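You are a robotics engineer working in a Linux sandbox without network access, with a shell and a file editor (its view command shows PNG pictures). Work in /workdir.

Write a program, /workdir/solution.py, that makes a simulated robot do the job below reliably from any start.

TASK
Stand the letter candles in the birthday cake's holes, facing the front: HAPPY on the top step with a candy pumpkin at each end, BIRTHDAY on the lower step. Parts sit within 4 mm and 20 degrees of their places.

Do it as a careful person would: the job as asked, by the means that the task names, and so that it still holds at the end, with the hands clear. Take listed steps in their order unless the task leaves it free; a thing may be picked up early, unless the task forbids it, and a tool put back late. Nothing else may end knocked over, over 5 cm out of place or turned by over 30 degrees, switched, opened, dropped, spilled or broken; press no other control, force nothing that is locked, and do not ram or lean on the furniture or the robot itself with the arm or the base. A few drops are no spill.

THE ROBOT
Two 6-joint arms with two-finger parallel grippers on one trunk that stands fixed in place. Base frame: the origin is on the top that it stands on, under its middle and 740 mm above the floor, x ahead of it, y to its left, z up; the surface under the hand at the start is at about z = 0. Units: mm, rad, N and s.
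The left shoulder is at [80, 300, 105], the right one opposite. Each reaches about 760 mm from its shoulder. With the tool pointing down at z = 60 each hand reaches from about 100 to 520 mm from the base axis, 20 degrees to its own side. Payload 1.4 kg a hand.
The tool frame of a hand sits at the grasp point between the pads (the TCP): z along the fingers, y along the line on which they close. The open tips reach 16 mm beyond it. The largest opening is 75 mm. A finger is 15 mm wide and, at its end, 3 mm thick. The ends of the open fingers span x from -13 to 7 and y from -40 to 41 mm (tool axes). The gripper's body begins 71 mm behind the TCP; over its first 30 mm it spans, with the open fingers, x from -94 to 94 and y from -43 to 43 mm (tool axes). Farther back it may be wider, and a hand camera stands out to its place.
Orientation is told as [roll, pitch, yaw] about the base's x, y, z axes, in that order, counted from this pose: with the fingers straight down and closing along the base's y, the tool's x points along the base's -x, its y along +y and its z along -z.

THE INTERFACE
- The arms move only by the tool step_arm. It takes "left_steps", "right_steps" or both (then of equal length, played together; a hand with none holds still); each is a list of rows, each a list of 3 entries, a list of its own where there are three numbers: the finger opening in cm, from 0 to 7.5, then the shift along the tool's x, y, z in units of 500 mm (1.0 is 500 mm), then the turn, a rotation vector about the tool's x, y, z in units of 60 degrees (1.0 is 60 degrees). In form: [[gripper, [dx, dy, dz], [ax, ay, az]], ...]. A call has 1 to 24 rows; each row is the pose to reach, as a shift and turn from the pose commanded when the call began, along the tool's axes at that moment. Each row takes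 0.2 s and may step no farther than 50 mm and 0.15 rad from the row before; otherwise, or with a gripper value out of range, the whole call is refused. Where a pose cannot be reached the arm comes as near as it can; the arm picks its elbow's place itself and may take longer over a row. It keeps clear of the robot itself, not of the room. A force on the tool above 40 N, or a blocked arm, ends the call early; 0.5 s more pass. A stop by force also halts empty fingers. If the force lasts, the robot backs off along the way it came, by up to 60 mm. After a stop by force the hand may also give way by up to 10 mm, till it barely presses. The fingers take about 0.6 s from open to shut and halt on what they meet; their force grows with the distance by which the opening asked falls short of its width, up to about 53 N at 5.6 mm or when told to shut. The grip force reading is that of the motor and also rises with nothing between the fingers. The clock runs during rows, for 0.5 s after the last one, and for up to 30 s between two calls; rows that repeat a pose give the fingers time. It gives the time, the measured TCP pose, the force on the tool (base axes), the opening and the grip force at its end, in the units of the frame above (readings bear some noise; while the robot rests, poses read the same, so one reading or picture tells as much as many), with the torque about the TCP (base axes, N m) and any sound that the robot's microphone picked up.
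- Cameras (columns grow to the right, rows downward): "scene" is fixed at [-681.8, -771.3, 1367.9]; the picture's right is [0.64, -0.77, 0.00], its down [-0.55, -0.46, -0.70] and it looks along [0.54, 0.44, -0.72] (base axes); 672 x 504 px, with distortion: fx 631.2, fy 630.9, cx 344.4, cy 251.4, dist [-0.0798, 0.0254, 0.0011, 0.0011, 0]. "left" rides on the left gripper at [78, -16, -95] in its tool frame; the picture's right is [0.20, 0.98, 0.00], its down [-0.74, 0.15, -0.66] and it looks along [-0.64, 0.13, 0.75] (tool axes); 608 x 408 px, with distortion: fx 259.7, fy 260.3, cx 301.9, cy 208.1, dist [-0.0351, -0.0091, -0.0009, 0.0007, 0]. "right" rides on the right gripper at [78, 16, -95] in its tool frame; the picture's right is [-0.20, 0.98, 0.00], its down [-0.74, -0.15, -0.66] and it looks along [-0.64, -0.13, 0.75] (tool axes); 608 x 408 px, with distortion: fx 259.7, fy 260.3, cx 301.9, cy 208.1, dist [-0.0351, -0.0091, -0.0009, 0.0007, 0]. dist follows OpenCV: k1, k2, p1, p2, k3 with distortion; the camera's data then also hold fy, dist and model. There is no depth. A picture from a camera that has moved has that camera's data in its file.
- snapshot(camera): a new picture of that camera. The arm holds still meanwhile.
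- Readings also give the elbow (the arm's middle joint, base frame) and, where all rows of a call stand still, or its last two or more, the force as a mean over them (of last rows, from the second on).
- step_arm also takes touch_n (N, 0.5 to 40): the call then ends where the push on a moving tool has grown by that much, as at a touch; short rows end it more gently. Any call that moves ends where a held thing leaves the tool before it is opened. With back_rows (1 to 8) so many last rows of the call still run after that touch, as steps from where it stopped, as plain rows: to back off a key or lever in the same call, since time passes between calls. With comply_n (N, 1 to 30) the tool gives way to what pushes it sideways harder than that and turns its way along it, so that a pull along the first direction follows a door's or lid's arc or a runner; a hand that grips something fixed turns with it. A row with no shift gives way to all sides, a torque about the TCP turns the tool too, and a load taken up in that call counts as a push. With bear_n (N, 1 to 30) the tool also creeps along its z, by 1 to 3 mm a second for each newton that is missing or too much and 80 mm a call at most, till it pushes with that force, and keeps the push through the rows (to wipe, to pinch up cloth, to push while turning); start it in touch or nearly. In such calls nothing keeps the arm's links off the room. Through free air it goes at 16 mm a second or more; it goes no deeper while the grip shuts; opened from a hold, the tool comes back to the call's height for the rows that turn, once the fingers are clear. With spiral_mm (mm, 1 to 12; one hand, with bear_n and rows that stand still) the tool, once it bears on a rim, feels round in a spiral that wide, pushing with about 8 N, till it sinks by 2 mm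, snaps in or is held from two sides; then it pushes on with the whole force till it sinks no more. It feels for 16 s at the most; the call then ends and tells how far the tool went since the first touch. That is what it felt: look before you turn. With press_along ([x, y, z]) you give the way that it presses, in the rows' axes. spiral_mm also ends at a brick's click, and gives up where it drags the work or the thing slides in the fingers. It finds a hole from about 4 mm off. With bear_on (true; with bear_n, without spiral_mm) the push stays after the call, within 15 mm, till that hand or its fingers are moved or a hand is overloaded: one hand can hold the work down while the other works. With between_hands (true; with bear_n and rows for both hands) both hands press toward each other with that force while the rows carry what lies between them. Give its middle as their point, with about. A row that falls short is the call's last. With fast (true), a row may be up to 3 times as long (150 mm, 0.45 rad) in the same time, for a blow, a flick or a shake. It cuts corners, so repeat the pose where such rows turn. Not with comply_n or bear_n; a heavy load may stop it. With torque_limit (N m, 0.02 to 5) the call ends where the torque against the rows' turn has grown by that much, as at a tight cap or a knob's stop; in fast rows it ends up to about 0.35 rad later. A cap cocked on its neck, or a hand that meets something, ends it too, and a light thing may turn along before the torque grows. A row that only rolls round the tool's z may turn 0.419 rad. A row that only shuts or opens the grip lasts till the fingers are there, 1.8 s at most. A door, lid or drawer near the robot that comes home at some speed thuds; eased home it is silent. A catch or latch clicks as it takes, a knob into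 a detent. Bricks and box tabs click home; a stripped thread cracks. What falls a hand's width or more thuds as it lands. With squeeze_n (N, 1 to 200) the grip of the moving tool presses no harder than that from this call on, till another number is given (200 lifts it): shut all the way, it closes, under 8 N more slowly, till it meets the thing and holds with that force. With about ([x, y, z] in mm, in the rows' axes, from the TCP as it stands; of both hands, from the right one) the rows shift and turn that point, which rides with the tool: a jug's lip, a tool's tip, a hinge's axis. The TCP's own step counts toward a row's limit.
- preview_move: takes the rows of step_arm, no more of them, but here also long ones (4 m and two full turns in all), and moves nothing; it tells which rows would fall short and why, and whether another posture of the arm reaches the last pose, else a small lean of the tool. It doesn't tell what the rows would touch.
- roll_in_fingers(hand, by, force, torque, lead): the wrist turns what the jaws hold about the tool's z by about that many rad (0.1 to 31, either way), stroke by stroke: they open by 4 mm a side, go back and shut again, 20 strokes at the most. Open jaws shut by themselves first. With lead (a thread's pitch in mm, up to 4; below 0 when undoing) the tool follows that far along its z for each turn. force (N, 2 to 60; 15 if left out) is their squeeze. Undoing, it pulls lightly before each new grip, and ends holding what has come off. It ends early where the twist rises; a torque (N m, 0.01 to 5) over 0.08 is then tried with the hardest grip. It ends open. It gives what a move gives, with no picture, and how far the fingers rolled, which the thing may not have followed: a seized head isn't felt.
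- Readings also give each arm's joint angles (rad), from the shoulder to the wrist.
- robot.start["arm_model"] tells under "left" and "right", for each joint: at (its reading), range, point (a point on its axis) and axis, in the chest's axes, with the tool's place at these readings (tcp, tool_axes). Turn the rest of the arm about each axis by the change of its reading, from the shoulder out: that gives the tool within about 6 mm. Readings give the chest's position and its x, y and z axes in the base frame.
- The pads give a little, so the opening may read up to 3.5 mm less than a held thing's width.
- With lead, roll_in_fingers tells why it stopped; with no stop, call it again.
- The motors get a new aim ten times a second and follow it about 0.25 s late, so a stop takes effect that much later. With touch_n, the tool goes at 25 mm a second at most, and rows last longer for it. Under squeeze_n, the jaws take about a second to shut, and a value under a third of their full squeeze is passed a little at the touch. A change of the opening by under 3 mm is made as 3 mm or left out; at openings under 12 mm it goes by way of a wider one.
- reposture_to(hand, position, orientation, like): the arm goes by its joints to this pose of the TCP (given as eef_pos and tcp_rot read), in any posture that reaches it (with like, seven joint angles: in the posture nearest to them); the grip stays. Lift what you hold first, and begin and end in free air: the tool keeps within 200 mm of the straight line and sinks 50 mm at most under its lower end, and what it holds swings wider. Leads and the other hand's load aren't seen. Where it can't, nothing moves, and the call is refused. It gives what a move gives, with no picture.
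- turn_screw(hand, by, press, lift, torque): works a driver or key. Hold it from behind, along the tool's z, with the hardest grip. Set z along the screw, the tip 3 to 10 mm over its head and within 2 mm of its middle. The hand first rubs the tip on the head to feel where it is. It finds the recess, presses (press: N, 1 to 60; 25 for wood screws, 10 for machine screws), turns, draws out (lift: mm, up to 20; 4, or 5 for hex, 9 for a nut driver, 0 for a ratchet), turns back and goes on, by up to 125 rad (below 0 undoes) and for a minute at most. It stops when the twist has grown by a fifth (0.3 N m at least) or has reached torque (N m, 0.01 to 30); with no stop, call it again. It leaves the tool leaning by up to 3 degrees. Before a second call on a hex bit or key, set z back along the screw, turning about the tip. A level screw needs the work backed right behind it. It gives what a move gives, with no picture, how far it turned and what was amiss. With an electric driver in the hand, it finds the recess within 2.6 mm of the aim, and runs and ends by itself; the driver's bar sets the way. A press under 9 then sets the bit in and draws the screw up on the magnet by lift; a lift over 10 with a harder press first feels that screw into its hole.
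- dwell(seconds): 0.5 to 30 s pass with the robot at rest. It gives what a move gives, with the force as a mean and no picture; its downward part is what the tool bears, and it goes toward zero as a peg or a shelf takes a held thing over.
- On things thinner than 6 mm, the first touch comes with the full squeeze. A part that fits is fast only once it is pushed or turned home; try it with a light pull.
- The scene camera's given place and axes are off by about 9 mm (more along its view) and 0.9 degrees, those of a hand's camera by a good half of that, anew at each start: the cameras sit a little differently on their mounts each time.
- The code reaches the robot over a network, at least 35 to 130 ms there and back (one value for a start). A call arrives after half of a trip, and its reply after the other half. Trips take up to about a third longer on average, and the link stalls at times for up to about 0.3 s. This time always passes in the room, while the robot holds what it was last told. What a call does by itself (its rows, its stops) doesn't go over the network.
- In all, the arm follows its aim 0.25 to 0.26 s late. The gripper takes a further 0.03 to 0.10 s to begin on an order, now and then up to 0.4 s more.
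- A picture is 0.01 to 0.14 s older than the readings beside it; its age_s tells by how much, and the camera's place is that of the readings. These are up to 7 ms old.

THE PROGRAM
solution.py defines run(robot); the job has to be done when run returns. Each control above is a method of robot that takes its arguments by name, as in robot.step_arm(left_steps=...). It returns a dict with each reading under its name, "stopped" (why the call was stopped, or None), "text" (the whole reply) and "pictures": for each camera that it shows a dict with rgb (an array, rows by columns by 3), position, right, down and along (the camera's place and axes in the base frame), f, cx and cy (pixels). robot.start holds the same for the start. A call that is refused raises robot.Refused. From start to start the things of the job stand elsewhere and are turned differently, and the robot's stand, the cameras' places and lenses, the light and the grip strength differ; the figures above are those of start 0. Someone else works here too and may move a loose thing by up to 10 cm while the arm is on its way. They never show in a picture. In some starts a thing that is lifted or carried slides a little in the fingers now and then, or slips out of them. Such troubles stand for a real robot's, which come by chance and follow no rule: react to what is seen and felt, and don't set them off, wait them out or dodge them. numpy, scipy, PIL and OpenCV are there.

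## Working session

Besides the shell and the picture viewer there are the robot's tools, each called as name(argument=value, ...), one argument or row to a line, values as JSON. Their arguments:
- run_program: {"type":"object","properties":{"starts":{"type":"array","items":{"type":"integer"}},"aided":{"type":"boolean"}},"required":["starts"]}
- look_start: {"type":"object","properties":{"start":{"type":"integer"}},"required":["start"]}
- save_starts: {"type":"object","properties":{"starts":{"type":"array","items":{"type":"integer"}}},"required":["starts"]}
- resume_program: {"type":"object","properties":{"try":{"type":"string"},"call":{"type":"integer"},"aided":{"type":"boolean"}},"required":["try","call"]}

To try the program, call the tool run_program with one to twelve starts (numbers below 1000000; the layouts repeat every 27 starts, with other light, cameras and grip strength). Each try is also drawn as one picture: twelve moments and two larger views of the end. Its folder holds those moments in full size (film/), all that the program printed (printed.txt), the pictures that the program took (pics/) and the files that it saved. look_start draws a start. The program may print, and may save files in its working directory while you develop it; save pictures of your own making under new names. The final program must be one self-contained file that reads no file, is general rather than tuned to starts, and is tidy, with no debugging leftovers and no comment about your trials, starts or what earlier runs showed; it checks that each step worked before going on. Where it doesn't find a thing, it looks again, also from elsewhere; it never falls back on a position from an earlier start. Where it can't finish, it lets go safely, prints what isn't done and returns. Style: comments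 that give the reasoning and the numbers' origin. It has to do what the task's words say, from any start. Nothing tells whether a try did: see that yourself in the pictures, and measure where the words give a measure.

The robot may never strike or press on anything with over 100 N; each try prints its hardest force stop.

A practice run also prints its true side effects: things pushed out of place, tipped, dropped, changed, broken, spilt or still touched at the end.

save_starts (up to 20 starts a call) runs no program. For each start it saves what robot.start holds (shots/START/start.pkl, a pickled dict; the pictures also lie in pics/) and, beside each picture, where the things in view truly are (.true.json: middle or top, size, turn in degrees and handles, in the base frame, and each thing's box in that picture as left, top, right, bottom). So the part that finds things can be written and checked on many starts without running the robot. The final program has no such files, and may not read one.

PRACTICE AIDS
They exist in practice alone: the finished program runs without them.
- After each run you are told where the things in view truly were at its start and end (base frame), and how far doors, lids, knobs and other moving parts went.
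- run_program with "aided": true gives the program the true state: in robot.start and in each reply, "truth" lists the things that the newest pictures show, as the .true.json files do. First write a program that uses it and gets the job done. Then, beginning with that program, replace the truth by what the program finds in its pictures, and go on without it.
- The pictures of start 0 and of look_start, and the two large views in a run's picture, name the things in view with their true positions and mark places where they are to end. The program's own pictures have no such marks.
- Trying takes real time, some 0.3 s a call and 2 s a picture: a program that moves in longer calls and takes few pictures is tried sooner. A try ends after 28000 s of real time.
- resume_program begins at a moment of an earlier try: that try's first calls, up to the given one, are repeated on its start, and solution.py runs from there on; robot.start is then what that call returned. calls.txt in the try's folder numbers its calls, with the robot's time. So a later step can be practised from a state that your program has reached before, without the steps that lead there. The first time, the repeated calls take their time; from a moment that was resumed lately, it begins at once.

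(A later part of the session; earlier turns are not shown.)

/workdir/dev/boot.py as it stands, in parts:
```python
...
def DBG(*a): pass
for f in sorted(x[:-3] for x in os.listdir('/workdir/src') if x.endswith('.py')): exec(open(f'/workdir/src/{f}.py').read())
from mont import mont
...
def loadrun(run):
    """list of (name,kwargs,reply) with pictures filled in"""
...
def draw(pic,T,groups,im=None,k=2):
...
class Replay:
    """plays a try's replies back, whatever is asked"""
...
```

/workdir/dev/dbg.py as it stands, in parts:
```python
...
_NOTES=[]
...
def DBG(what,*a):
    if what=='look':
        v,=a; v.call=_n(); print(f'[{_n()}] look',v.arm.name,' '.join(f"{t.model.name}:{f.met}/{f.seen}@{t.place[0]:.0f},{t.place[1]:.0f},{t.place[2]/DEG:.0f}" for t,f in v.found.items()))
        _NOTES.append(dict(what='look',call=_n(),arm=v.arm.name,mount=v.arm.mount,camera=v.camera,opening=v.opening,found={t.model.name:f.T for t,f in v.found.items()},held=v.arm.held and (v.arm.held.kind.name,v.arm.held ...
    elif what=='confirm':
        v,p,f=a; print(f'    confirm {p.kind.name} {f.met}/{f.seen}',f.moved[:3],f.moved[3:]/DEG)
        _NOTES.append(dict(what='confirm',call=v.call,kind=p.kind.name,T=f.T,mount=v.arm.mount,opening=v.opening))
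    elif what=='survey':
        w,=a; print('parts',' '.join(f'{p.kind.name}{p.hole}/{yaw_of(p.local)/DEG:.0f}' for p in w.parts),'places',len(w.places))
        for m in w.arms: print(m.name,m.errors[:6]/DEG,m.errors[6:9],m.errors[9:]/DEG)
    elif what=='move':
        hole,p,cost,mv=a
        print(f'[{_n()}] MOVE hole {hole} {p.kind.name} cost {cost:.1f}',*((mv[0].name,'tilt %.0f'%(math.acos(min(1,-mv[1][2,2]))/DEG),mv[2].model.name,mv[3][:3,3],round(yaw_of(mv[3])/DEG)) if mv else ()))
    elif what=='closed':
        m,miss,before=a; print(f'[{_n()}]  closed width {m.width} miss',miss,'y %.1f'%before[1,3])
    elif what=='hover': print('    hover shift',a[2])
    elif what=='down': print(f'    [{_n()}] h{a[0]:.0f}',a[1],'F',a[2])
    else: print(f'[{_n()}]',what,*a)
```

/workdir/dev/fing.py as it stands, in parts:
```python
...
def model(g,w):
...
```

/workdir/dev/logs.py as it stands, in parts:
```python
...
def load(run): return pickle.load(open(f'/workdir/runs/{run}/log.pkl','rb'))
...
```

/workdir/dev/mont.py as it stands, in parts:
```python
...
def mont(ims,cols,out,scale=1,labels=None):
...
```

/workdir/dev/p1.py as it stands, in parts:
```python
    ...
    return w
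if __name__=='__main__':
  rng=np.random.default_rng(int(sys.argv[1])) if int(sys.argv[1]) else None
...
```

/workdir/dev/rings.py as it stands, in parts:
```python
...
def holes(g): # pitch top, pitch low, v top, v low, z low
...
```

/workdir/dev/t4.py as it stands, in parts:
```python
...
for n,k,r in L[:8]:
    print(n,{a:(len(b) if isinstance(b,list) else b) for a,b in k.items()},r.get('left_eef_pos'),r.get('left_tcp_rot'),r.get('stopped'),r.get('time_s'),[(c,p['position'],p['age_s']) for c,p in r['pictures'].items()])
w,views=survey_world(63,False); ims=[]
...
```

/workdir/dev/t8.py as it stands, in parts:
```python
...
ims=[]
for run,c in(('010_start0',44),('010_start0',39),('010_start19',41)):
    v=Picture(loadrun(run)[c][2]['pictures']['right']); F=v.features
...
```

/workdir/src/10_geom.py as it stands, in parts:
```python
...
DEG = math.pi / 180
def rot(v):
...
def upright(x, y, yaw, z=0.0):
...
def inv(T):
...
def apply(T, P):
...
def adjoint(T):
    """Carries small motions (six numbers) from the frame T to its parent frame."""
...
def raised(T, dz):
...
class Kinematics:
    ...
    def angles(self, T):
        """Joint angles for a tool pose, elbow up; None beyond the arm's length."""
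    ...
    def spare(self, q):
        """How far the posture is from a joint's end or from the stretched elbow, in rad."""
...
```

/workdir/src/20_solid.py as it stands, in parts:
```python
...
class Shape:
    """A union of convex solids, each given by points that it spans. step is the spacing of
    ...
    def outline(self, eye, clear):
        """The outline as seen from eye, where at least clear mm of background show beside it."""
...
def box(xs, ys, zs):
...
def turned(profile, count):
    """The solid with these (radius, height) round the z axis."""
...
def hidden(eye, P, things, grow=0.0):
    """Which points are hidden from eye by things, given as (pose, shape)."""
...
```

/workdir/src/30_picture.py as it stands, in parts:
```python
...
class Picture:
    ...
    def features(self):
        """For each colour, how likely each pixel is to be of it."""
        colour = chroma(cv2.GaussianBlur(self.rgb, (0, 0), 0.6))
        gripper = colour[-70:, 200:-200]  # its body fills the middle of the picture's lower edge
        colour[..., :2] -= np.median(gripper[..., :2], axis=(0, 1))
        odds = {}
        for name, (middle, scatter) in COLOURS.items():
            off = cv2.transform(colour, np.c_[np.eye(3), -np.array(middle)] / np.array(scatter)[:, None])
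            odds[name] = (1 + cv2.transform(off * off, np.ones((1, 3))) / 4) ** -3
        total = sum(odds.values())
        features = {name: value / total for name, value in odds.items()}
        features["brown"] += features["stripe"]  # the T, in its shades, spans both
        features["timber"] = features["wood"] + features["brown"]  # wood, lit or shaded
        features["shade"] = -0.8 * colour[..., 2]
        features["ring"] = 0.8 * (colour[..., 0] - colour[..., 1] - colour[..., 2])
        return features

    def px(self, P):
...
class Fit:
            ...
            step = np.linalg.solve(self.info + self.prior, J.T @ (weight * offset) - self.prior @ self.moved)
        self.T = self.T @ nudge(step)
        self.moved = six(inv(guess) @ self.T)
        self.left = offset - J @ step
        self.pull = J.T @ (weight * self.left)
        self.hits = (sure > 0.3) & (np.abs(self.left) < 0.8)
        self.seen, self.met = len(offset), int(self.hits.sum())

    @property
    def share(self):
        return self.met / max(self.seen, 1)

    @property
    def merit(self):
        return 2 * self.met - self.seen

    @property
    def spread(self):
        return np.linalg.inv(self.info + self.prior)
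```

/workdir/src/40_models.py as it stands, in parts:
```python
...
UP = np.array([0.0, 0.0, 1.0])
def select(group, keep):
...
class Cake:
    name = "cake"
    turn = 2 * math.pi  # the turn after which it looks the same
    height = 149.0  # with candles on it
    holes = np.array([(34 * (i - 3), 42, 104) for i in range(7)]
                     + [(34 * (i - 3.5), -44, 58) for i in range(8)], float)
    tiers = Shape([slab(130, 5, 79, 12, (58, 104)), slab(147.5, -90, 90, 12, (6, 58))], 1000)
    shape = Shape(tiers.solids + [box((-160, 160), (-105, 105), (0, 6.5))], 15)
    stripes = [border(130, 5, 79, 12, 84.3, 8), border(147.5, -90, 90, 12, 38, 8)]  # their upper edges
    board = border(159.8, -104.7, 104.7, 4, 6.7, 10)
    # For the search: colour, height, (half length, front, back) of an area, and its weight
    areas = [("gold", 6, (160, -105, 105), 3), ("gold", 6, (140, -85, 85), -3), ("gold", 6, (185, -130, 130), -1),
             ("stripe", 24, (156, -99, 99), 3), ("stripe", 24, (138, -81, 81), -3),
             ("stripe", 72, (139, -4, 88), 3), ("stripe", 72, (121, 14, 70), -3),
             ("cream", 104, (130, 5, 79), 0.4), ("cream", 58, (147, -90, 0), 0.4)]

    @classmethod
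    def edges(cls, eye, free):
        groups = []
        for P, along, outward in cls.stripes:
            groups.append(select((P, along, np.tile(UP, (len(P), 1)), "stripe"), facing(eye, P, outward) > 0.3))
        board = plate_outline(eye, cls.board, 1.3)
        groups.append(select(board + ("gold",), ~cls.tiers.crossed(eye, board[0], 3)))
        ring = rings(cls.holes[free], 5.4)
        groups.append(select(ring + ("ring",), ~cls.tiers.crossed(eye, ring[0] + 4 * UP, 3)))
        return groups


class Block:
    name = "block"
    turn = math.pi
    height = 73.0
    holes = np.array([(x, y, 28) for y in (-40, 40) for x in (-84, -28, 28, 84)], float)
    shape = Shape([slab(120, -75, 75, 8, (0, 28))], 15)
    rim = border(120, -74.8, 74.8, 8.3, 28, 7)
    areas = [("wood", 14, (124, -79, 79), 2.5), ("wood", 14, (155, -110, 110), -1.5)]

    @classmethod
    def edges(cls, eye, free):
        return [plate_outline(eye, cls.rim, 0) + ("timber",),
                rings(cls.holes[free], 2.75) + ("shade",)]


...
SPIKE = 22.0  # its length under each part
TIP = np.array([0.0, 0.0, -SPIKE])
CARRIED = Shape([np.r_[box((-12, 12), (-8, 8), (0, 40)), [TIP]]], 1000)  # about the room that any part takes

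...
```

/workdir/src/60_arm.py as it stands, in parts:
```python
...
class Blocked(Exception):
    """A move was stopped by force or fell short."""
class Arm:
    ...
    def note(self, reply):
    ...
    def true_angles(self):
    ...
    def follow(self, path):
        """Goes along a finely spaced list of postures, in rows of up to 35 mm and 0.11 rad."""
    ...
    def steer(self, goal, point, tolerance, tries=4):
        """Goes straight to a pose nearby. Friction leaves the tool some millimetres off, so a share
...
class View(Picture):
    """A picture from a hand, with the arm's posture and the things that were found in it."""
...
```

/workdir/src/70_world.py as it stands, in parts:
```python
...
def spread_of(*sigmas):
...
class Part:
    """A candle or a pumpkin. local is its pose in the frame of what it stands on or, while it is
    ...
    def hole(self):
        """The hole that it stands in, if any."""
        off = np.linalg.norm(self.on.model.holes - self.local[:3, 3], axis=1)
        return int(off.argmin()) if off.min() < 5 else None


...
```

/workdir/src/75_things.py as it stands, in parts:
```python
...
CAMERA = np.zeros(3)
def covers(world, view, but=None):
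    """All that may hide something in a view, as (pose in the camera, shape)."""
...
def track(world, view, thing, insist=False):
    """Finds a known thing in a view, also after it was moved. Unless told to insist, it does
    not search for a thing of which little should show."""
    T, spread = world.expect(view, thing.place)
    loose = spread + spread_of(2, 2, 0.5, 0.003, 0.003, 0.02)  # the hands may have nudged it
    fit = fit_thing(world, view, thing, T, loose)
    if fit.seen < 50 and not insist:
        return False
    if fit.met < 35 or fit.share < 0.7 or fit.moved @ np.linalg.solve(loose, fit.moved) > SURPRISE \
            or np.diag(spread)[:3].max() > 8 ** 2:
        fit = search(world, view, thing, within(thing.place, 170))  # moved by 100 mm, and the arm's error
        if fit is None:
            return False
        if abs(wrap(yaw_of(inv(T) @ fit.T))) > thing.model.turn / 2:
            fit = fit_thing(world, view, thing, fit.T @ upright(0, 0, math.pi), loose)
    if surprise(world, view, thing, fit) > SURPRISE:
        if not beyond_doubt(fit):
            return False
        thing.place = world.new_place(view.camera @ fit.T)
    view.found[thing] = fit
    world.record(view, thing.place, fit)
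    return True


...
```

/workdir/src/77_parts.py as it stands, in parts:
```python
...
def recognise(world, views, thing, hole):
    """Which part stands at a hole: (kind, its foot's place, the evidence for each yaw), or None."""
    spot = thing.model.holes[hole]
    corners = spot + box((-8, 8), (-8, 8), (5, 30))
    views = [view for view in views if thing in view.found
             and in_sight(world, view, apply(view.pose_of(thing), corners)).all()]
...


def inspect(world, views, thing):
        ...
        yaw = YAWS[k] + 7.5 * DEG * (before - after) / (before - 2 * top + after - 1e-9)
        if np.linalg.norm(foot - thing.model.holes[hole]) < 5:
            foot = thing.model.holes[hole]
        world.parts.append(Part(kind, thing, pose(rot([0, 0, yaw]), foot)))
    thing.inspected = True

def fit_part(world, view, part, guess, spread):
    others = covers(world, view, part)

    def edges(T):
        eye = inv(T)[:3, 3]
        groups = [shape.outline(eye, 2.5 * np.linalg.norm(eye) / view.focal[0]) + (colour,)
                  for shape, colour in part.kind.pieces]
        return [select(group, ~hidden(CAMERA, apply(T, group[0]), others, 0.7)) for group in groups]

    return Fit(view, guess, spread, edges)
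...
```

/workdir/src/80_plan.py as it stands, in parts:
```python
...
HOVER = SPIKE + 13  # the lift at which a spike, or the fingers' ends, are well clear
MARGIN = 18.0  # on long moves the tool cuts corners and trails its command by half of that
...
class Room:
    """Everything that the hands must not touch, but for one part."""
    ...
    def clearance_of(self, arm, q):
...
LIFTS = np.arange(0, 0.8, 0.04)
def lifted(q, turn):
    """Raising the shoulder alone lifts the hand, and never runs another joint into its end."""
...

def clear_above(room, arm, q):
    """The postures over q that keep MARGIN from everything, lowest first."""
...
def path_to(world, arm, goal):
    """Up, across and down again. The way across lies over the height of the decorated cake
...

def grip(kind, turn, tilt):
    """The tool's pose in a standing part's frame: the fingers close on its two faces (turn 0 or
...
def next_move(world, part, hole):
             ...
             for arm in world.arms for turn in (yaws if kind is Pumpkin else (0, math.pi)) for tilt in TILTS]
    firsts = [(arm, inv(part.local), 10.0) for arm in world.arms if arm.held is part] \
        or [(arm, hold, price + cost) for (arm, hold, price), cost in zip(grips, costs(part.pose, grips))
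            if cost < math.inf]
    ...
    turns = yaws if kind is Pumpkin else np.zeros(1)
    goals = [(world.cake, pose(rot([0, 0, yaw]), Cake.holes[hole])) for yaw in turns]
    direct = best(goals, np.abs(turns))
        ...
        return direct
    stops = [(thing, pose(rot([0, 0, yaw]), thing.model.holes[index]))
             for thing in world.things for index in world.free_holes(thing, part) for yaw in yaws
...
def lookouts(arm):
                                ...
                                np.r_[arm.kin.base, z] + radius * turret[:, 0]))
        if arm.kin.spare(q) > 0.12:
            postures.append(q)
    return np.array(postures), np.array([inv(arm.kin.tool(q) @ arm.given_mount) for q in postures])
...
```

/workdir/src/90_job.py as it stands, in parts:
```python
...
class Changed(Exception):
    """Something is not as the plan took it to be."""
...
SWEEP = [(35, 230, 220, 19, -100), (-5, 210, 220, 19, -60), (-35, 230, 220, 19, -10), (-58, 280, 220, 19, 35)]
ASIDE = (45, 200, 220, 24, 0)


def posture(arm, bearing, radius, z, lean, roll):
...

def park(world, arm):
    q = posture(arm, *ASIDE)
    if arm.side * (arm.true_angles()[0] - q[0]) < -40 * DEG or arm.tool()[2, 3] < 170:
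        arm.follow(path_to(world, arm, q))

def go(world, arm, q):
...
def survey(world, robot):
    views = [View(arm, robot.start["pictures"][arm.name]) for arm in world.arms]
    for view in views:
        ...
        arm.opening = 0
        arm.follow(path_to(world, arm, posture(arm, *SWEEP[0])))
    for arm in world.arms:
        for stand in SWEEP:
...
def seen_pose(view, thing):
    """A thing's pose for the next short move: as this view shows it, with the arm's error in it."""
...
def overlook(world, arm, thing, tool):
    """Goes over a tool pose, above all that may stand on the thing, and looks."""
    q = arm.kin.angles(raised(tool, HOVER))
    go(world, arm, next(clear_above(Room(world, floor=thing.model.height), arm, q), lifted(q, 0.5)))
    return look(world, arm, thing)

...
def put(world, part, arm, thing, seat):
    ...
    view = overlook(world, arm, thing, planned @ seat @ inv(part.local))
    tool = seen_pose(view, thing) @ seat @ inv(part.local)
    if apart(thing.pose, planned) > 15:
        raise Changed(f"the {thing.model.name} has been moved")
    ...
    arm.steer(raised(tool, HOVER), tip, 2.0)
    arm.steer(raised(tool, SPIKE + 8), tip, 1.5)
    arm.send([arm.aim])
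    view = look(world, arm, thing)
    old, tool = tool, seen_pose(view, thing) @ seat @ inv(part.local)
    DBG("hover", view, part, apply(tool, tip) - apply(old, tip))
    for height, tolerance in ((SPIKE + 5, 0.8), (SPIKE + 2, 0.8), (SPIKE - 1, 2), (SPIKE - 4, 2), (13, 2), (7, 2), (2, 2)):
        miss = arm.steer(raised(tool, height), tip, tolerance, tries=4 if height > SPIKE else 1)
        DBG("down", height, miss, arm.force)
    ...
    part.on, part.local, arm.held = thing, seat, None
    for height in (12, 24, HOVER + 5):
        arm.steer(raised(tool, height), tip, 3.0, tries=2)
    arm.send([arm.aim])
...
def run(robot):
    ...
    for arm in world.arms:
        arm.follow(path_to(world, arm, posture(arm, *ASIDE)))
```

View /workdir/view/a.png

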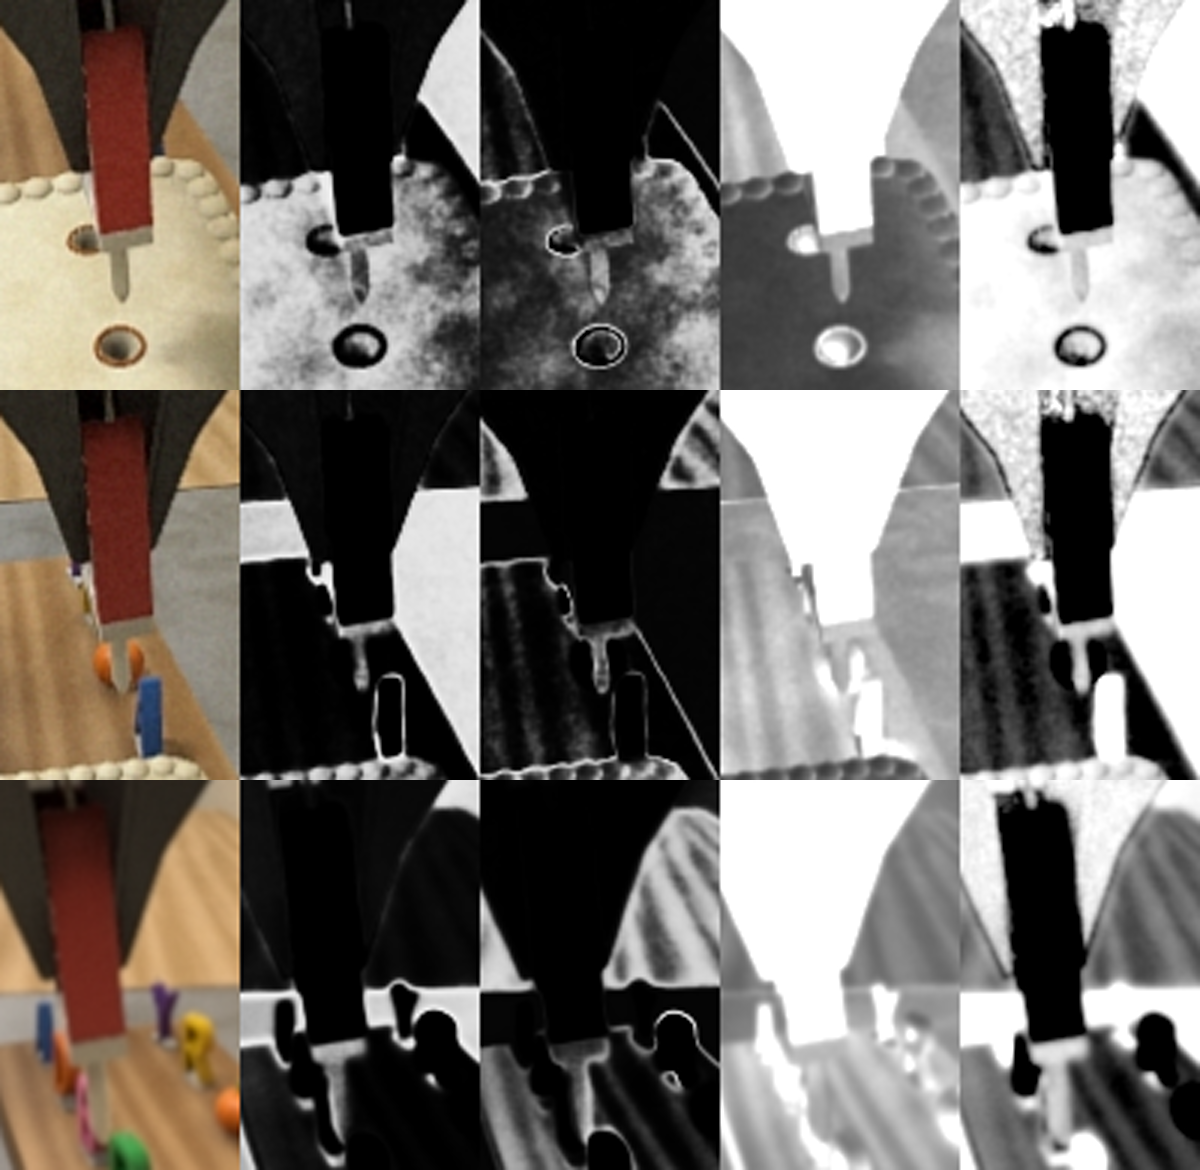

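```bash
cd /workdir; python - <<'E'
def sub(p,*pairs):
    p='/workdir/src/'+p; s=open(p).read()
    for a,b in pairs:
        assert a in s,(p,a)
        s=s.replace(a,b)
    open(p,'w').write(s)
sub('30_picture.py',("""        return features
""","""        features["spike"] = 0.8 * (colour[..., 1] - colour[..., 0]) - colour[..., 2]  # paler than wood, darker than icing
        return features
"""))
sub('40_models.py',("""    height = 149.0  # with candles on it
""","""    height = 153.0  # with candles on it
    seat = 4.0  # its holes are 18 mm deep, so a part's foot rests that far above the icing
"""),("""    height = 73.0
""","""    height, seat = 73.0, 0.0
"""),("CARRIED = ","""POINT = Shape([np.r_[turned([(1.5, 0), (1.5, 4 - SPIKE)], 8), turned([(0.4, -SPIKE)], 8)]], 1.5)
FOOT = Shape([box((-11, 11), (-4.5, 4.5), (0, 4))], 1000)
CARRIED = """))
sub('70_world.py',("""        off = np.linalg.norm(self.on.model.holes - self.local[:3, 3], axis=1)
""","""        off = np.linalg.norm(self.on.model.holes + self.on.model.seat * UP - self.local[:3, 3], axis=1)
"""),("""    @property
    def pose(self):
        return upright(*self.place)
""","""    @property
    def pose(self):
        return upright(*self.place)

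    def seat(self, hole, yaw=0.0):
        \"\"\"The pose, in this thing's frame, of a part that stands in a hole.\"\"\"
        return pose(rot([0, 0, yaw]), self.model.holes[hole] + self.model.seat * UP)
"""))
sub('80_plan.py',("pose(rot([0, 0, yaw]), Cake.holes[hole])","world.cake.seat(hole, yaw)"),("pose(rot([0, 0, yaw]), thing.model.holes[index])","thing.seat(index, yaw)"))
sub('77_parts.py',("    spot = thing.model.holes[hole]\n","    spot = thing.seat(hole)[:3, 3]\n"),
("""        if np.linalg.norm(foot - thing.model.holes[hole]) < 5:
            foot = thing.model.holes[hole]
        world.parts.append(Part(kind, thing, pose(rot([0, 0, yaw]), foot)))
""","""        seat = thing.seat(hole, yaw)
        world.parts.append(Part(kind, thing, seat if np.linalg.norm(foot - seat[:3, 3]) < 6 else pose(seat[:3, :3], foot)))
"""),
("""        groups = [shape.outline(eye, 2.5 * np.linalg.norm(eye) / view.focal[0]) + (colour,)
                  for shape, colour in part.kind.pieces]
        return [select(group, ~hidden(CAMERA, apply(T, group[0]), others, 0.7)) for group in groups]
""","""        groups = []
        for shape, colour in pieces:
            group = shape.outline(eye, 2.5 * np.linalg.norm(eye) / view.focal[0]) + (colour,)
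            own = [(T, other) for other, _ in pieces if other is not shape] + [(T, FOOT)] * (shape is POINT)
            P = apply(T, group[0])
            groups.append(select(group, ~hidden(CAMERA, P, others, 0.3) & ~hidden(CAMERA, P, own, -0.1)))
        return groups
"""),("""    others = covers(world, view, part)

""","""    others = covers(world, view, part)
    pieces = part.kind.pieces + [(POINT, "spike")] * (part.on is None)

"""))
open('/workdir/src/77_parts.py','a').write('''

def check_hold(world, view):
    """Checks that the held part is still in the fingers, and follows it if it has slid."""
    part, tool = view.arm.held, inv(view.arm.mount)
    A = adjoint(inv(part.local) @ pose(p=(0, 0, 10)))  # it slides between the pads and turns about them

    def attempt(slide, turn):
        tip = turn if part.kind is Pumpkin else 0.7 * DEG
        return fit_part(world, view, part, tool @ part.local, A @ spread_of(slide, 0.4, slide, tip, turn, tip) @ A.T)

    firm, slid = attempt(0.6, 0.8 * DEG), attempt(3, 5 * DEG)
    DBG("hold", view, part, firm, slid)
    fit = firm if firm.merit > slid.merit - 8 else slid
    if fit.met < 12 or fit.share < 0.5:
        return False
    part.local = inv(tool) @ fit.T
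    return True
''')
sub('75_things.py',("    if fit.met < 35 or fit.share","    if fit.met < (14 if insist else 35) or fit.share"))
sub('90_job.py',("ASIDE = (45, 200, 220, 24, 0)\n",""),
("""    q = posture(arm, *ASIDE)
    if arm.side * (arm.true_angles()[0] - q[0]) < -40 * DEG or arm.tool()[2, 3] < 170:
""","""    q = posture(arm, *SWEEP[0])
    if np.abs(arm.true_angles() - q).max() > 0.2:
"""),("        arm.follow(path_to(world, arm, posture(arm, *SWEEP[0])))\n","        park(world, arm)\n"),
("        arm.follow(path_to(world, arm, posture(arm, *ASIDE)))\n","        park(world, arm)\n"),
("""    q = arm.kin.angles(raised(tool, HOVER))
    go(world, arm, next(clear_above(Room(world, floor=thing.model.height), arm, q), lifted(q, 0.5)))
""","""    room, hover = Room(world, floor=thing.model.height), raised(tool, HOVER)
    # Drawn back toward the camera's side as far as it must rise, the hand keeps the thing in sight.
    rise = thing.model.height + MARGIN - hover[2, 3] + (55 if arm.held else 15)
    back = hover[:3, 0] * (1, 1, 0) * min(rise, 90) / np.linalg.norm(hover[:2, 0])
    for share in (1, 0.6, 0.3, 0):
        T = pose(p=share * back) @ hover
        q = next(clear_above(room, arm, arm.kin.angles(T)), None) if arm.spare(T) > 0.05 * share else None
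        if q is not None:
            break
    else:
        raise Blocked(f"the {arm.name} arm can't get over the {thing.model.name}")
    go(world, arm, q)
"""),
("""    tool = seen_pose(view, thing) @ seat @ inv(part.local)
    if apart""","""    if not check_hold(world, view):
        raise Changed("lost")
    tool = seen_pose(view, thing) @ seat @ inv(part.local)
    if apart"""),
("""    old, tool = tool,""","""    if not check_hold(world, view):
        raise Changed("lost")
    old, tool, tip = tool,"""),("inv(part.local)\n    DBG(\"hover\"","inv(part.local), apply(part.local, TIP)\n    DBG(\"hover\""),
("    arm.steer(raised(tool, SPIKE + 8), tip, 1.5)\n","    depth = SPIKE - thing.model.seat\n    arm.steer(raised(tool, depth + 8), tip, 1.5)\n"),
("((SPIKE + 5, 0.8), (SPIKE + 2, 0.8), (SPIKE - 1, 2), (SPIKE - 4, 2), (13, 2), (7, 2), (2, 2))","((depth + 4, 1.0), (depth + 1, 1.0), (depth - 3, 2), (9, 2), (5, 2), (2, 2))"),
("tries=4 if height > SPIKE else 1","tries=4 if height > depth else 1"),
("    for height in (12, 24, HOVER + 5):\n        arm.steer(raised(tool, height), tip, 3.0, tries=2)","    for height in (12, 26, HOVER + 8):\n        arm.steer(raised(tool, height), tip, 3.0, tries=1)"),
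)
s=open('/workdir/dev/dbg.py').read()
s=s.replace("    elif what=='survey':","""    elif what=='hold':
        v,p,f,g=a; d=lambda f: f'{f.met}/{f.seen} tip {apply(inv(inv(v.arm.mount)@p.local)@f.T,TIP)-TIP} rot {f.moved[3:]/DEG}'
        print(f'    hold {p.kind.name} firm',d(f),'slid',d(g))
        _NOTES.append(dict(what='hold',call=v.call,kind=p.kind.name,T=f.T,T2=g.T,local=p.local,mount=v.arm.mount,opening=v.opening))
    elif what=='survey':""")
open('/workdir/dev/dbg.py','w').write(s)
E
cd dev; cat > rp.py <<'E'
from boot import *
import boot,traceback
exec(open('/workdir/dev/dbg.py').read(),boot.__dict__)
def replay(run,stop=10**9):
    R=boot.REC=Replay(run,stop)
    try: boot.run(R)
    except Exception as e:
        tb=e.__traceback__; fr={}
        while tb: fr[tb.tb_frame.f_code.co_name]=tb.tb_frame.f_locals; tb=tb.tb_next
        if not isinstance(e,EndOfLog): traceback.print_exc(limit=-2)
        return fr
if __name__=='__main__': replay(sys.argv[1],*map(int,sys.argv[2:]))
E
cat > t9.py <<'E'
from rp import *
fr=replay('010_start0',27); w=fr['run']['world']; arm=w.arms[0]
L=loadrun('010_start0'); arm.note(L[25][2] if 'left_eef_pos' in L[25][2] else L[24][2])
room=Room(w,floor=Cake.height); q=arm.true_angles(); print(q/DEG,arm.tool()[:3,3],[round(room.clearance_of(arm,lifted(q,t))) for t in LIFTS])
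print('rear',room.rear)
E
OMP_NUM_THREADS=1 python t9.py 2>&1 | tail -12
```

```text
boot.Blocked: the right arm finds no free way
[6] look left 
[8] look left cake:182/206@283,-8,-90
[10] look left cake:167/210@283,-7,-90
[12] look left cake:161/163@282,-7,-90
[15] look right cake:145/149@261,-21,-94 block:69/79@303,-342,78
[17] look right cake:202/204@261,-22,-94 block:49/51@304,-343,78
[19] look right cake:176/177@261,-22,-94
[21] look right cake:154/155@261,-23,-94
[23] look right block:68/74@305,-345,78
[ 11.2 -63.3 116.2 -95.  -29.6   1.3] [173.  237.7 184.5] [16, 15, 13, 11, 10, 8, 6, 3, 1, -1, -3, -6, -8, -11, -14, -16, -19, -22, -25, -28]
rear 400.9021348627088
```

```bash
cd /workdir; cat > dev/sub.py <<'E'
def sub(p,*pairs):
    p=p if p.startswith('/') else '/workdir/src/'+p; s=open(p).read()
    for a,b in pairs:
        assert a in s,(p,a)
        s=s.replace(a,b)
    open(p,'w').write(s)
def between(p,a,b,new):
    p=p if p.startswith('/') else '/workdir/src/'+p; s=open(p).read(); i=s.index(a); j=s.index(b,i) if b else len(s)
    open(p,'w').write(s[:i]+new+s[j:])
E
cd dev; python - <<'E'
from sub import *
between('80_plan.py','def clear_above(','def grip(kind','''def above(room, arm, q):
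    """The lowest posture over q that keeps MARGIN from everything, or else the freest."""
    return max((lifted(q, turn) for turn in LIFTS), key=lambda q: min(room.clearance_of(arm, q), MARGIN))


def path_to(world, arm, goal):
    """Up, across and down again. The way across lies over the height of the decorated cake
    everywhere, since things may be moved meanwhile."""
    room, start = Room(world, floor=Cake.height), arm.true_angles()
    up, down = above(room, arm, start), above(room, arm, goal)
    needed = min(MARGIN, room.clearance_of(arm, up), room.clearance_of(arm, down)) - MARGIN / 2
    arch = np.outer(np.sin(np.linspace(0, math.pi, 121)), (0, 1, 0, 0, 0, 0))
    for rise in (0, 0.1, 0.2, 0.35):
        for across in (np.linspace(up, down, 121), arm.kin.between(up, down, 121)):  # a swing, or straight
            across = across - rise * arch
            if all(room.clearance_of(arm, q) > needed for q in across[::6]):
                return np.r_[np.linspace(start, up, 40), across, np.linspace(down, goal, 40)]
    raise Blocked(f"the {arm.name} arm finds no free way")


''')
sub('80_plan.py',("        if arm.kin.spare(q) > 0.12:\n","        if arm.kin.spare(q) > 0.12 and q[1] > -35 * DEG and abs(q[4]) < 45 * DEG:  # and not folded up\n"))
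sub('90_job.py',("""        q = next(clear_above(room, arm, arm.kin.angles(T)), None) if arm.spare(T) > 0.05 * share else None
        if q is not None:
            break
    else:
        raise Blocked(f"the {arm.name} arm can't get over the {thing.model.name}")
    go(world, arm, q)
""","""        if arm.spare(T) > 0.05 and room.clearance_of(arm, above(room, arm, arm.kin.angles(T))) > MARGIN:
            break
    go(world, arm, above(room, arm, arm.kin.angles(T)))
"""))
E
cat > t9.py <<'E'
from rp import *
L=loadrun('010_start0')
fr=replay('010_start0',24); w=fr['run']['world']; arm=w.arms[1]
N=pickle.load(open('/workdir/runs/010_start0/notes.pkl','rb')); ims=[]
for n in N:
    if n['what']=='look' and n['held']:
        arm.width=8.4; v=View(arm,L[n['call']][2]['pictures']['right']); p=arm.held=Part(KINDS['H'],None,n['held'][1]); v.call=0
        track(w,v,w.cake,True); t0=time.time(); check_hold(w,v); print(time.time()-t0)
        T=inv(arm.mount)@p.local; eye=inv(T)[:3,3]
        im=draw(v,T,[s.outline(eye,1) for s in(p.kind.pieces[0][0],POINT)],k=6); ims.append(im[110*6:245*6,260*6:330*6][::-1,::-1])
mont(ims,4,'/workdir/view/a.png',1)
E
OMP_NUM_THREADS=1 python t9.py 2>&1 | tail -5
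```

```text
[21] look right cake:154/155@261,-23,-94
    hold H firm 39/56 tip [-0.8  0.6  1.2] rot [ 0.5  0.  -0.1] slid 39/54 tip [0.7 0.3 1.6] rot [ 0.3 -1.6 -0.1]
0.07421422004699707
    hold H firm 52/57 tip [0.1 0.5 1.1] rot [ 0.4 -1.  -0.1] slid 53/55 tip [0.7 0.4 1.2] rot [ 0.3 -1.9 -0.1]
0.03975105285644531
```

View /workdir/view/a.png

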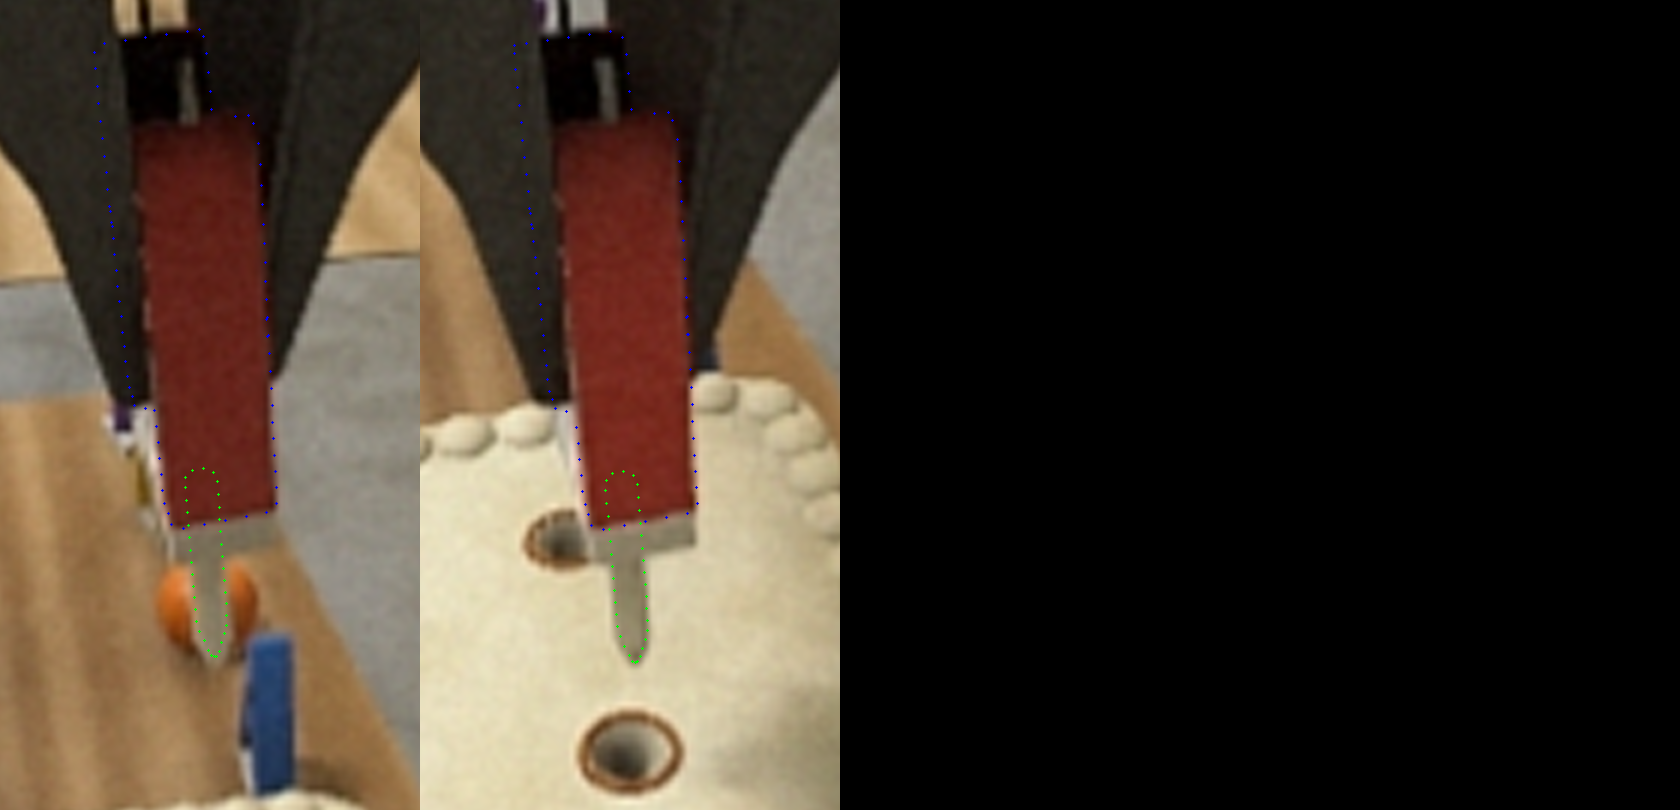

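```bash
cd /workdir && wc -l src/*.py && cat dev/build.sh && cat src/10_geom.py src/20_solid.py
```

```text
  172 src/10_geom.py
  103 src/20_solid.py
  180 src/30_picture.py
  169 src/40_models.py
  145 src/60_arm.py
  113 src/70_world.py
  147 src/75_things.py
  130 src/77_parts.py
  177 src/80_plan.py
  199 src/90_job.py
 1535 total
cd /workdir; cat src/*.py dev/dbg.py $@ dev/wrap.py > solution.py; python -m pyflakes solution.py 2>/dev/null | head; python -c "import ast;ast.parse(open('solution.py').read())"
import functools
import itertools
import math

import cv2
import numpy as np
from scipy import ndimage
from scipy.spatial import ConvexHull

# --------------------------------------------------------------------------------------
# Poses: 4 x 4 matrices, mm and rad
# --------------------------------------------------------------------------------------

DOWN = np.diag([-1.0, 1.0, -1.0])  # tool axes at roll = pitch = yaw = 0
DEG = math.pi / 180


def rot(v):
    return cv2.Rodrigues(np.asarray(v, float))[0]


def rotvec(R):
    sine = 0.5 * np.array([R[2, 1] - R[1, 2], R[0, 2] - R[2, 0], R[1, 0] - R[0, 1]])
    if np.trace(R) > 2.99:  # OpenCV rounds very small turns to nothing
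        return sine * (1 + sine @ sine / 6)
    return cv2.Rodrigues(np.ascontiguousarray(R))[0].ravel()


def pose(R=None, p=(0, 0, 0)):
    T = np.eye(4)
    if R is not None:
        T[:3, :3] = R
    T[:3, 3] = p
    return T


def upright(x, y, yaw, z=0.0):
    return pose(rot([0, 0, yaw]), (x, y, z))


def inv(T):
    return pose(T[:3, :3].T, -T[:3, :3].T @ T[:3, 3])


def apply(T, P):
    return np.asarray(P, float) @ T[:3, :3].T + T[:3, 3]


def nudge(x):
    """The small motion given as six numbers: shift, then rotation vector."""
    return pose(rot(x[3:]), x[:3])


def six(T):
    return np.r_[T[:3, 3], rotvec(T[:3, :3])]


def skew(v):
    return np.array([[0, -v[2], v[1]], [v[2], 0, -v[0]], [-v[1], v[0], 0]])


def adjoint(T):
    """Carries small motions (six numbers) from the frame T to its parent frame."""
    A = np.zeros((6, 6))
    A[:3, :3] = A[3:, 3:] = T[:3, :3]
    A[:3, 3:] = skew(T[:3, 3]) @ T[:3, :3]
    return A


def raised(T, dz):
    return pose(p=(0, 0, dz)) @ T


def yaw_of(T):
    return math.atan2(T[1, 0], T[0, 0])


def wrap(a):
    return (a + math.pi) % (2 * math.pi) - math.pi


def level(T):
    """The same place and yaw, standing on the table."""
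    return upright(T[0, 3], T[1, 3], yaw_of(T))


def read_pose(reply, hand):
    roll, pitch, yaw = reply[hand + "_tcp_rot"]
    R = rot([0, 0, yaw]) @ rot([0, pitch, 0]) @ rot([roll, 0, 0]) @ DOWN
    return pose(R, reply[hand + "_eef_pos"])


class Kinematics:
    """Closed form for the arm in arm_model: a turret, three parallel pitch joints, and a
    sideways and a rolling wrist joint whose axes meet in the point called the wrist."""

    def __init__(self, model, chest):
        used = [0, 1, 3, 4, 5, 6]  # the third of the seven listed joints is a dummy
        point = np.array(model["point"])[used] + chest
        axis = np.array(model["axis"])[used]
        self.base = point[0, :2]
        self.offset = np.linalg.norm(point[1, :2] - self.base)
        self.height = point[1, 2]
        self.upper = np.linalg.norm(point[2] - point[1])
        self.fore = np.linalg.norm(point[3] - point[2])
        wrist = point[5] + axis[5] * ((point[4] - point[5]) @ axis[5])
        self.drop = np.linalg.norm(wrist - point[3])
        u, _, vt = np.linalg.svd(np.array(model["tool_axes"]).T)
        tool = pose(u @ vt, np.array(model["tcp"]) + chest)
        self.wrist = apply(inv(tool), wrist) * [1, 0, 1]
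        # The angles here count about +z, +y, +y, +y, +x, +z of the unturned arm; the
        # model's ranges are carried over to them.
        here = self.angles(tool)
        sense = np.sign(np.sum(axis * self.chain(here)[2], axis=1))
        room = np.array(model["range"])[used] - np.array(model["at"])[used, None]
        self.low, self.high = np.sort(here[:, None] + sense[:, None] * room, axis=1).T

    def angles(self, T):
        """Joint angles for a tool pose, elbow up; None beyond the arm's length."""
        wrist = apply(T, self.wrist)
        dx, dy = wrist[:2] - self.base
        M = rot([0, 0, -math.atan2(dy, dx)]) @ T[:3, :3] @ DOWN
        return self.posture(wrist, math.atan2(M[0, 2], M[2, 2]),
                            -math.asin(max(-1, min(1, M[1, 2]))), math.atan2(M[1, 0], M[1, 1]))

    def posture(self, wrist, pitch, sideways, roll):
        dx, dy = wrist[:2] - self.base
        r = math.hypot(dx, dy) - self.offset + self.drop * math.sin(pitch)
        z = wrist[2] - self.height + self.drop * math.cos(pitch)
        c = (r * r + z * z - self.upper ** 2 - self.fore ** 2) / (2 * self.upper * self.fore)
        if abs(c) >= 1:
            return None
        elbow = math.acos(c)
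        shoulder = math.atan2(r, z) - math.atan2(self.fore * math.sin(elbow), self.upper + self.fore * c)
        return np.array([math.atan2(dy, dx), shoulder, elbow, pitch - shoulder - elbow, sideways, roll])

    def between(self, a, b, count):
        """Postures from a to b that take the wrist along a straight line."""
        ends = [np.r_[self.chain(q)[1][-1], q[1:4].sum(), q[4:]] for q in (a, b)]
        path = []
        for t in np.linspace(0, 1, count):
            x = (1 - t) * ends[0] + t * ends[1]
            q = self.posture(x[:3], *x[3:])
            path.append(np.clip((1 - t) * a + t * b if q is None else q,
                                np.minimum(self.low + 0.1, np.minimum(a, b)),
                                np.maximum(self.high - 0.1, np.maximum(a, b))))

    def chain(self, q):
        """The tool pose, and a point on each joint's axis with that axis."""
        turret = rot([0, 0, q[0]])
        out, side, up = turret.T
        pitch = q[1] + q[2] + q[3]
        base = np.r_[self.base, 0]
        shoulder = base + self.offset * out + self.height * up
        elbow = shoulder + self.upper * (math.sin(q[1]) * out + math.cos(q[1]) * up)
        bend = elbow + self.fore * (math.sin(q[1] + q[2]) * out + math.cos(q[1] + q[2]) * up)
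        wrist = bend - self.drop * (math.sin(pitch) * out + math.cos(pitch) * up)
        R4 = turret @ rot([0, pitch, 0])
        R5 = R4 @ rot([q[4], 0, 0])
        R = R5 @ rot([0, 0, q[5]]) @ DOWN
        return (pose(R, wrist - R @ self.wrist), np.array([base, shoulder, elbow, bend, wrist, wrist]),
                np.array([up, side, side, side, R4[:, 0], R5[:, 2]]))

    def tool(self, q):
        return self.chain(q)[0]

    def spare(self, q):
        """How far the posture is from a joint's end or from the stretched elbow, in rad."""
        if q is None:
            return -1.0
        return min((q - self.low).min(), (self.high - q).min(), 0.4 * (q[2] - 0.25))


# --------------------------------------------------------------------------------------
# Convex solids: they give outlines to look for, hide things, and stand in the way
# --------------------------------------------------------------------------------------

class Shape:
    """A union of convex solids, each given by points that it spans. step is the spacing of
    the points on its edges."""

    def __init__(self, solids, step):
        hulls = [ConvexHull(np.asarray(points, float)) for points in solids]
        self.solids = [hull.points[hull.vertices] for hull in hulls]
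        planes = [np.unique(hull.equations.round(4), axis=0) for hull in hulls]
        most = max(map(len, planes))
        self.planes = np.array([np.resize(rows, (most, 4)) for rows in planes])
        edges = np.array([row for hull in hulls for row in self.edge_points(hull, step)])
        self.edges = edges[self.distance(edges[:, 0]) > -0.05]
        self.points = np.concatenate(self.solids + [self.edges[:, 0]])

    @staticmethod
    def edge_points(hull, step):
        """Gives: a point on an edge, the edge's direction, and the normals of its two faces."""
        for face, others in enumerate(hull.neighbors):
            for k, other in enumerate(others):
                first, second = hull.equations[[face, other], :3]
                if other > face and first @ second < 0.9999:
                    a, b = hull.points[np.delete(hull.simplices[face], k)]
                    length = np.linalg.norm(b - a)
                    count = max(1, round(length / step))
                    for i in range(count):
                        yield a + (b - a) * (i + 0.5) / count, (b - a) / length, first, second

    def distance(self, P):
        """Distance of points from the shape: below 0 inside, a little short off its edges."""
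        return (self.planes[..., :3] @ P.T + self.planes[..., 3:]).max(axis=1).min(axis=0)

    def crossed(self, eye, P, grow=0.0):
        """Which of the lines from eye to the points P pass through the shape."""
        start = (self.planes[..., :3] @ eye + self.planes[..., 3] - grow)[..., None]
        rate = self.planes[..., :3] @ (P - eye).T
        rate[np.abs(rate) < 1e-9] = 1e-9
        at = -start / rate
        enter = np.where(rate < 0, at, 0).max(axis=1)
        leave = np.where(rate > 0, at, 1).min(axis=1)
        return (np.maximum(enter, 0) < np.minimum(leave, 1)).any(axis=0)

    def outline(self, eye, clear):
        """The outline as seen from eye, where at least clear mm of background show beside it."""
        P, along, first, second = self.edges.transpose(1, 0, 2)
        rim = np.sum((eye - P) * first, axis=1) * np.sum((eye - P) * second, axis=1) < 0
        P, along, outward = P[rim], along[rim], (first + second)[rim]
        across = np.cross(along, P - eye)
        across *= (np.sign(np.sum(across * outward, axis=1)) / np.linalg.norm(across, axis=1))[:, None]
        covered = np.zeros(len(P), bool)
        for offset in (0.1, clear):
            covered |= self.crossed(eye, eye + 3 * (P + offset * across - eye))
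        return P[~covered], along[~covered], across[~covered]


def box(xs, ys, zs):
    return np.array([(x, y, z) for x in xs for y in ys for z in zs], float)


def circle(count):
    a = np.arange(count) * 2 * math.pi / count
    return np.c_[np.cos(a), np.sin(a), np.zeros(count)]


def turned(profile, count):
    """The solid with these (radius, height) round the z axis."""
    return np.concatenate([radius * circle(count) + (0, 0, z) for radius, z in profile])


def slab(half_x, y0, y1, radius, zs):
    """A box with rounded upright edges."""
    rim = radius * circle(8)
    centres = [(x, y, z) for x in (radius - half_x, half_x - radius) for y in (y0 + radius, y1 - radius) for z in zs]
    return np.concatenate([rim + centre for centre in centres])


def border(half_x, y0, y1, radius, z, step):
    """Points round a level rectangle with rounded corners: (points, along, outward)."""
    points, outward = [], []
    centres = np.array([(half_x - radius, y1 - radius, z), (radius - half_x, y1 - radius, z),
                        (radius - half_x, y0 + radius, z), (half_x - radius, y0 + radius, z)])
    for k, centre in enumerate(centres):
        outward.append(circle(8)[2 * k + 1])
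        points.append(centre + radius * outward[-1])
        side, run = circle(4)[(k + 1) % 4], centres[(k + 1) % 4] - centre
        count = round(np.linalg.norm(run) / step)
        outward += [side] * count
        points += [centre + radius * side + run * (i + 0.5) / count for i in range(count)]
    return np.array(points), np.cross((0, 0, 1), outward), np.array(outward)


def hidden(eye, P, things, grow=0.0):
    """Which points are hidden from eye by things, given as (pose, shape)."""
    out = np.zeros(len(P), bool)
    for T, thing in things:
        back = inv(T)
        out |= thing.crossed(apply(back, eye), apply(back, P), grow)
    return out
```

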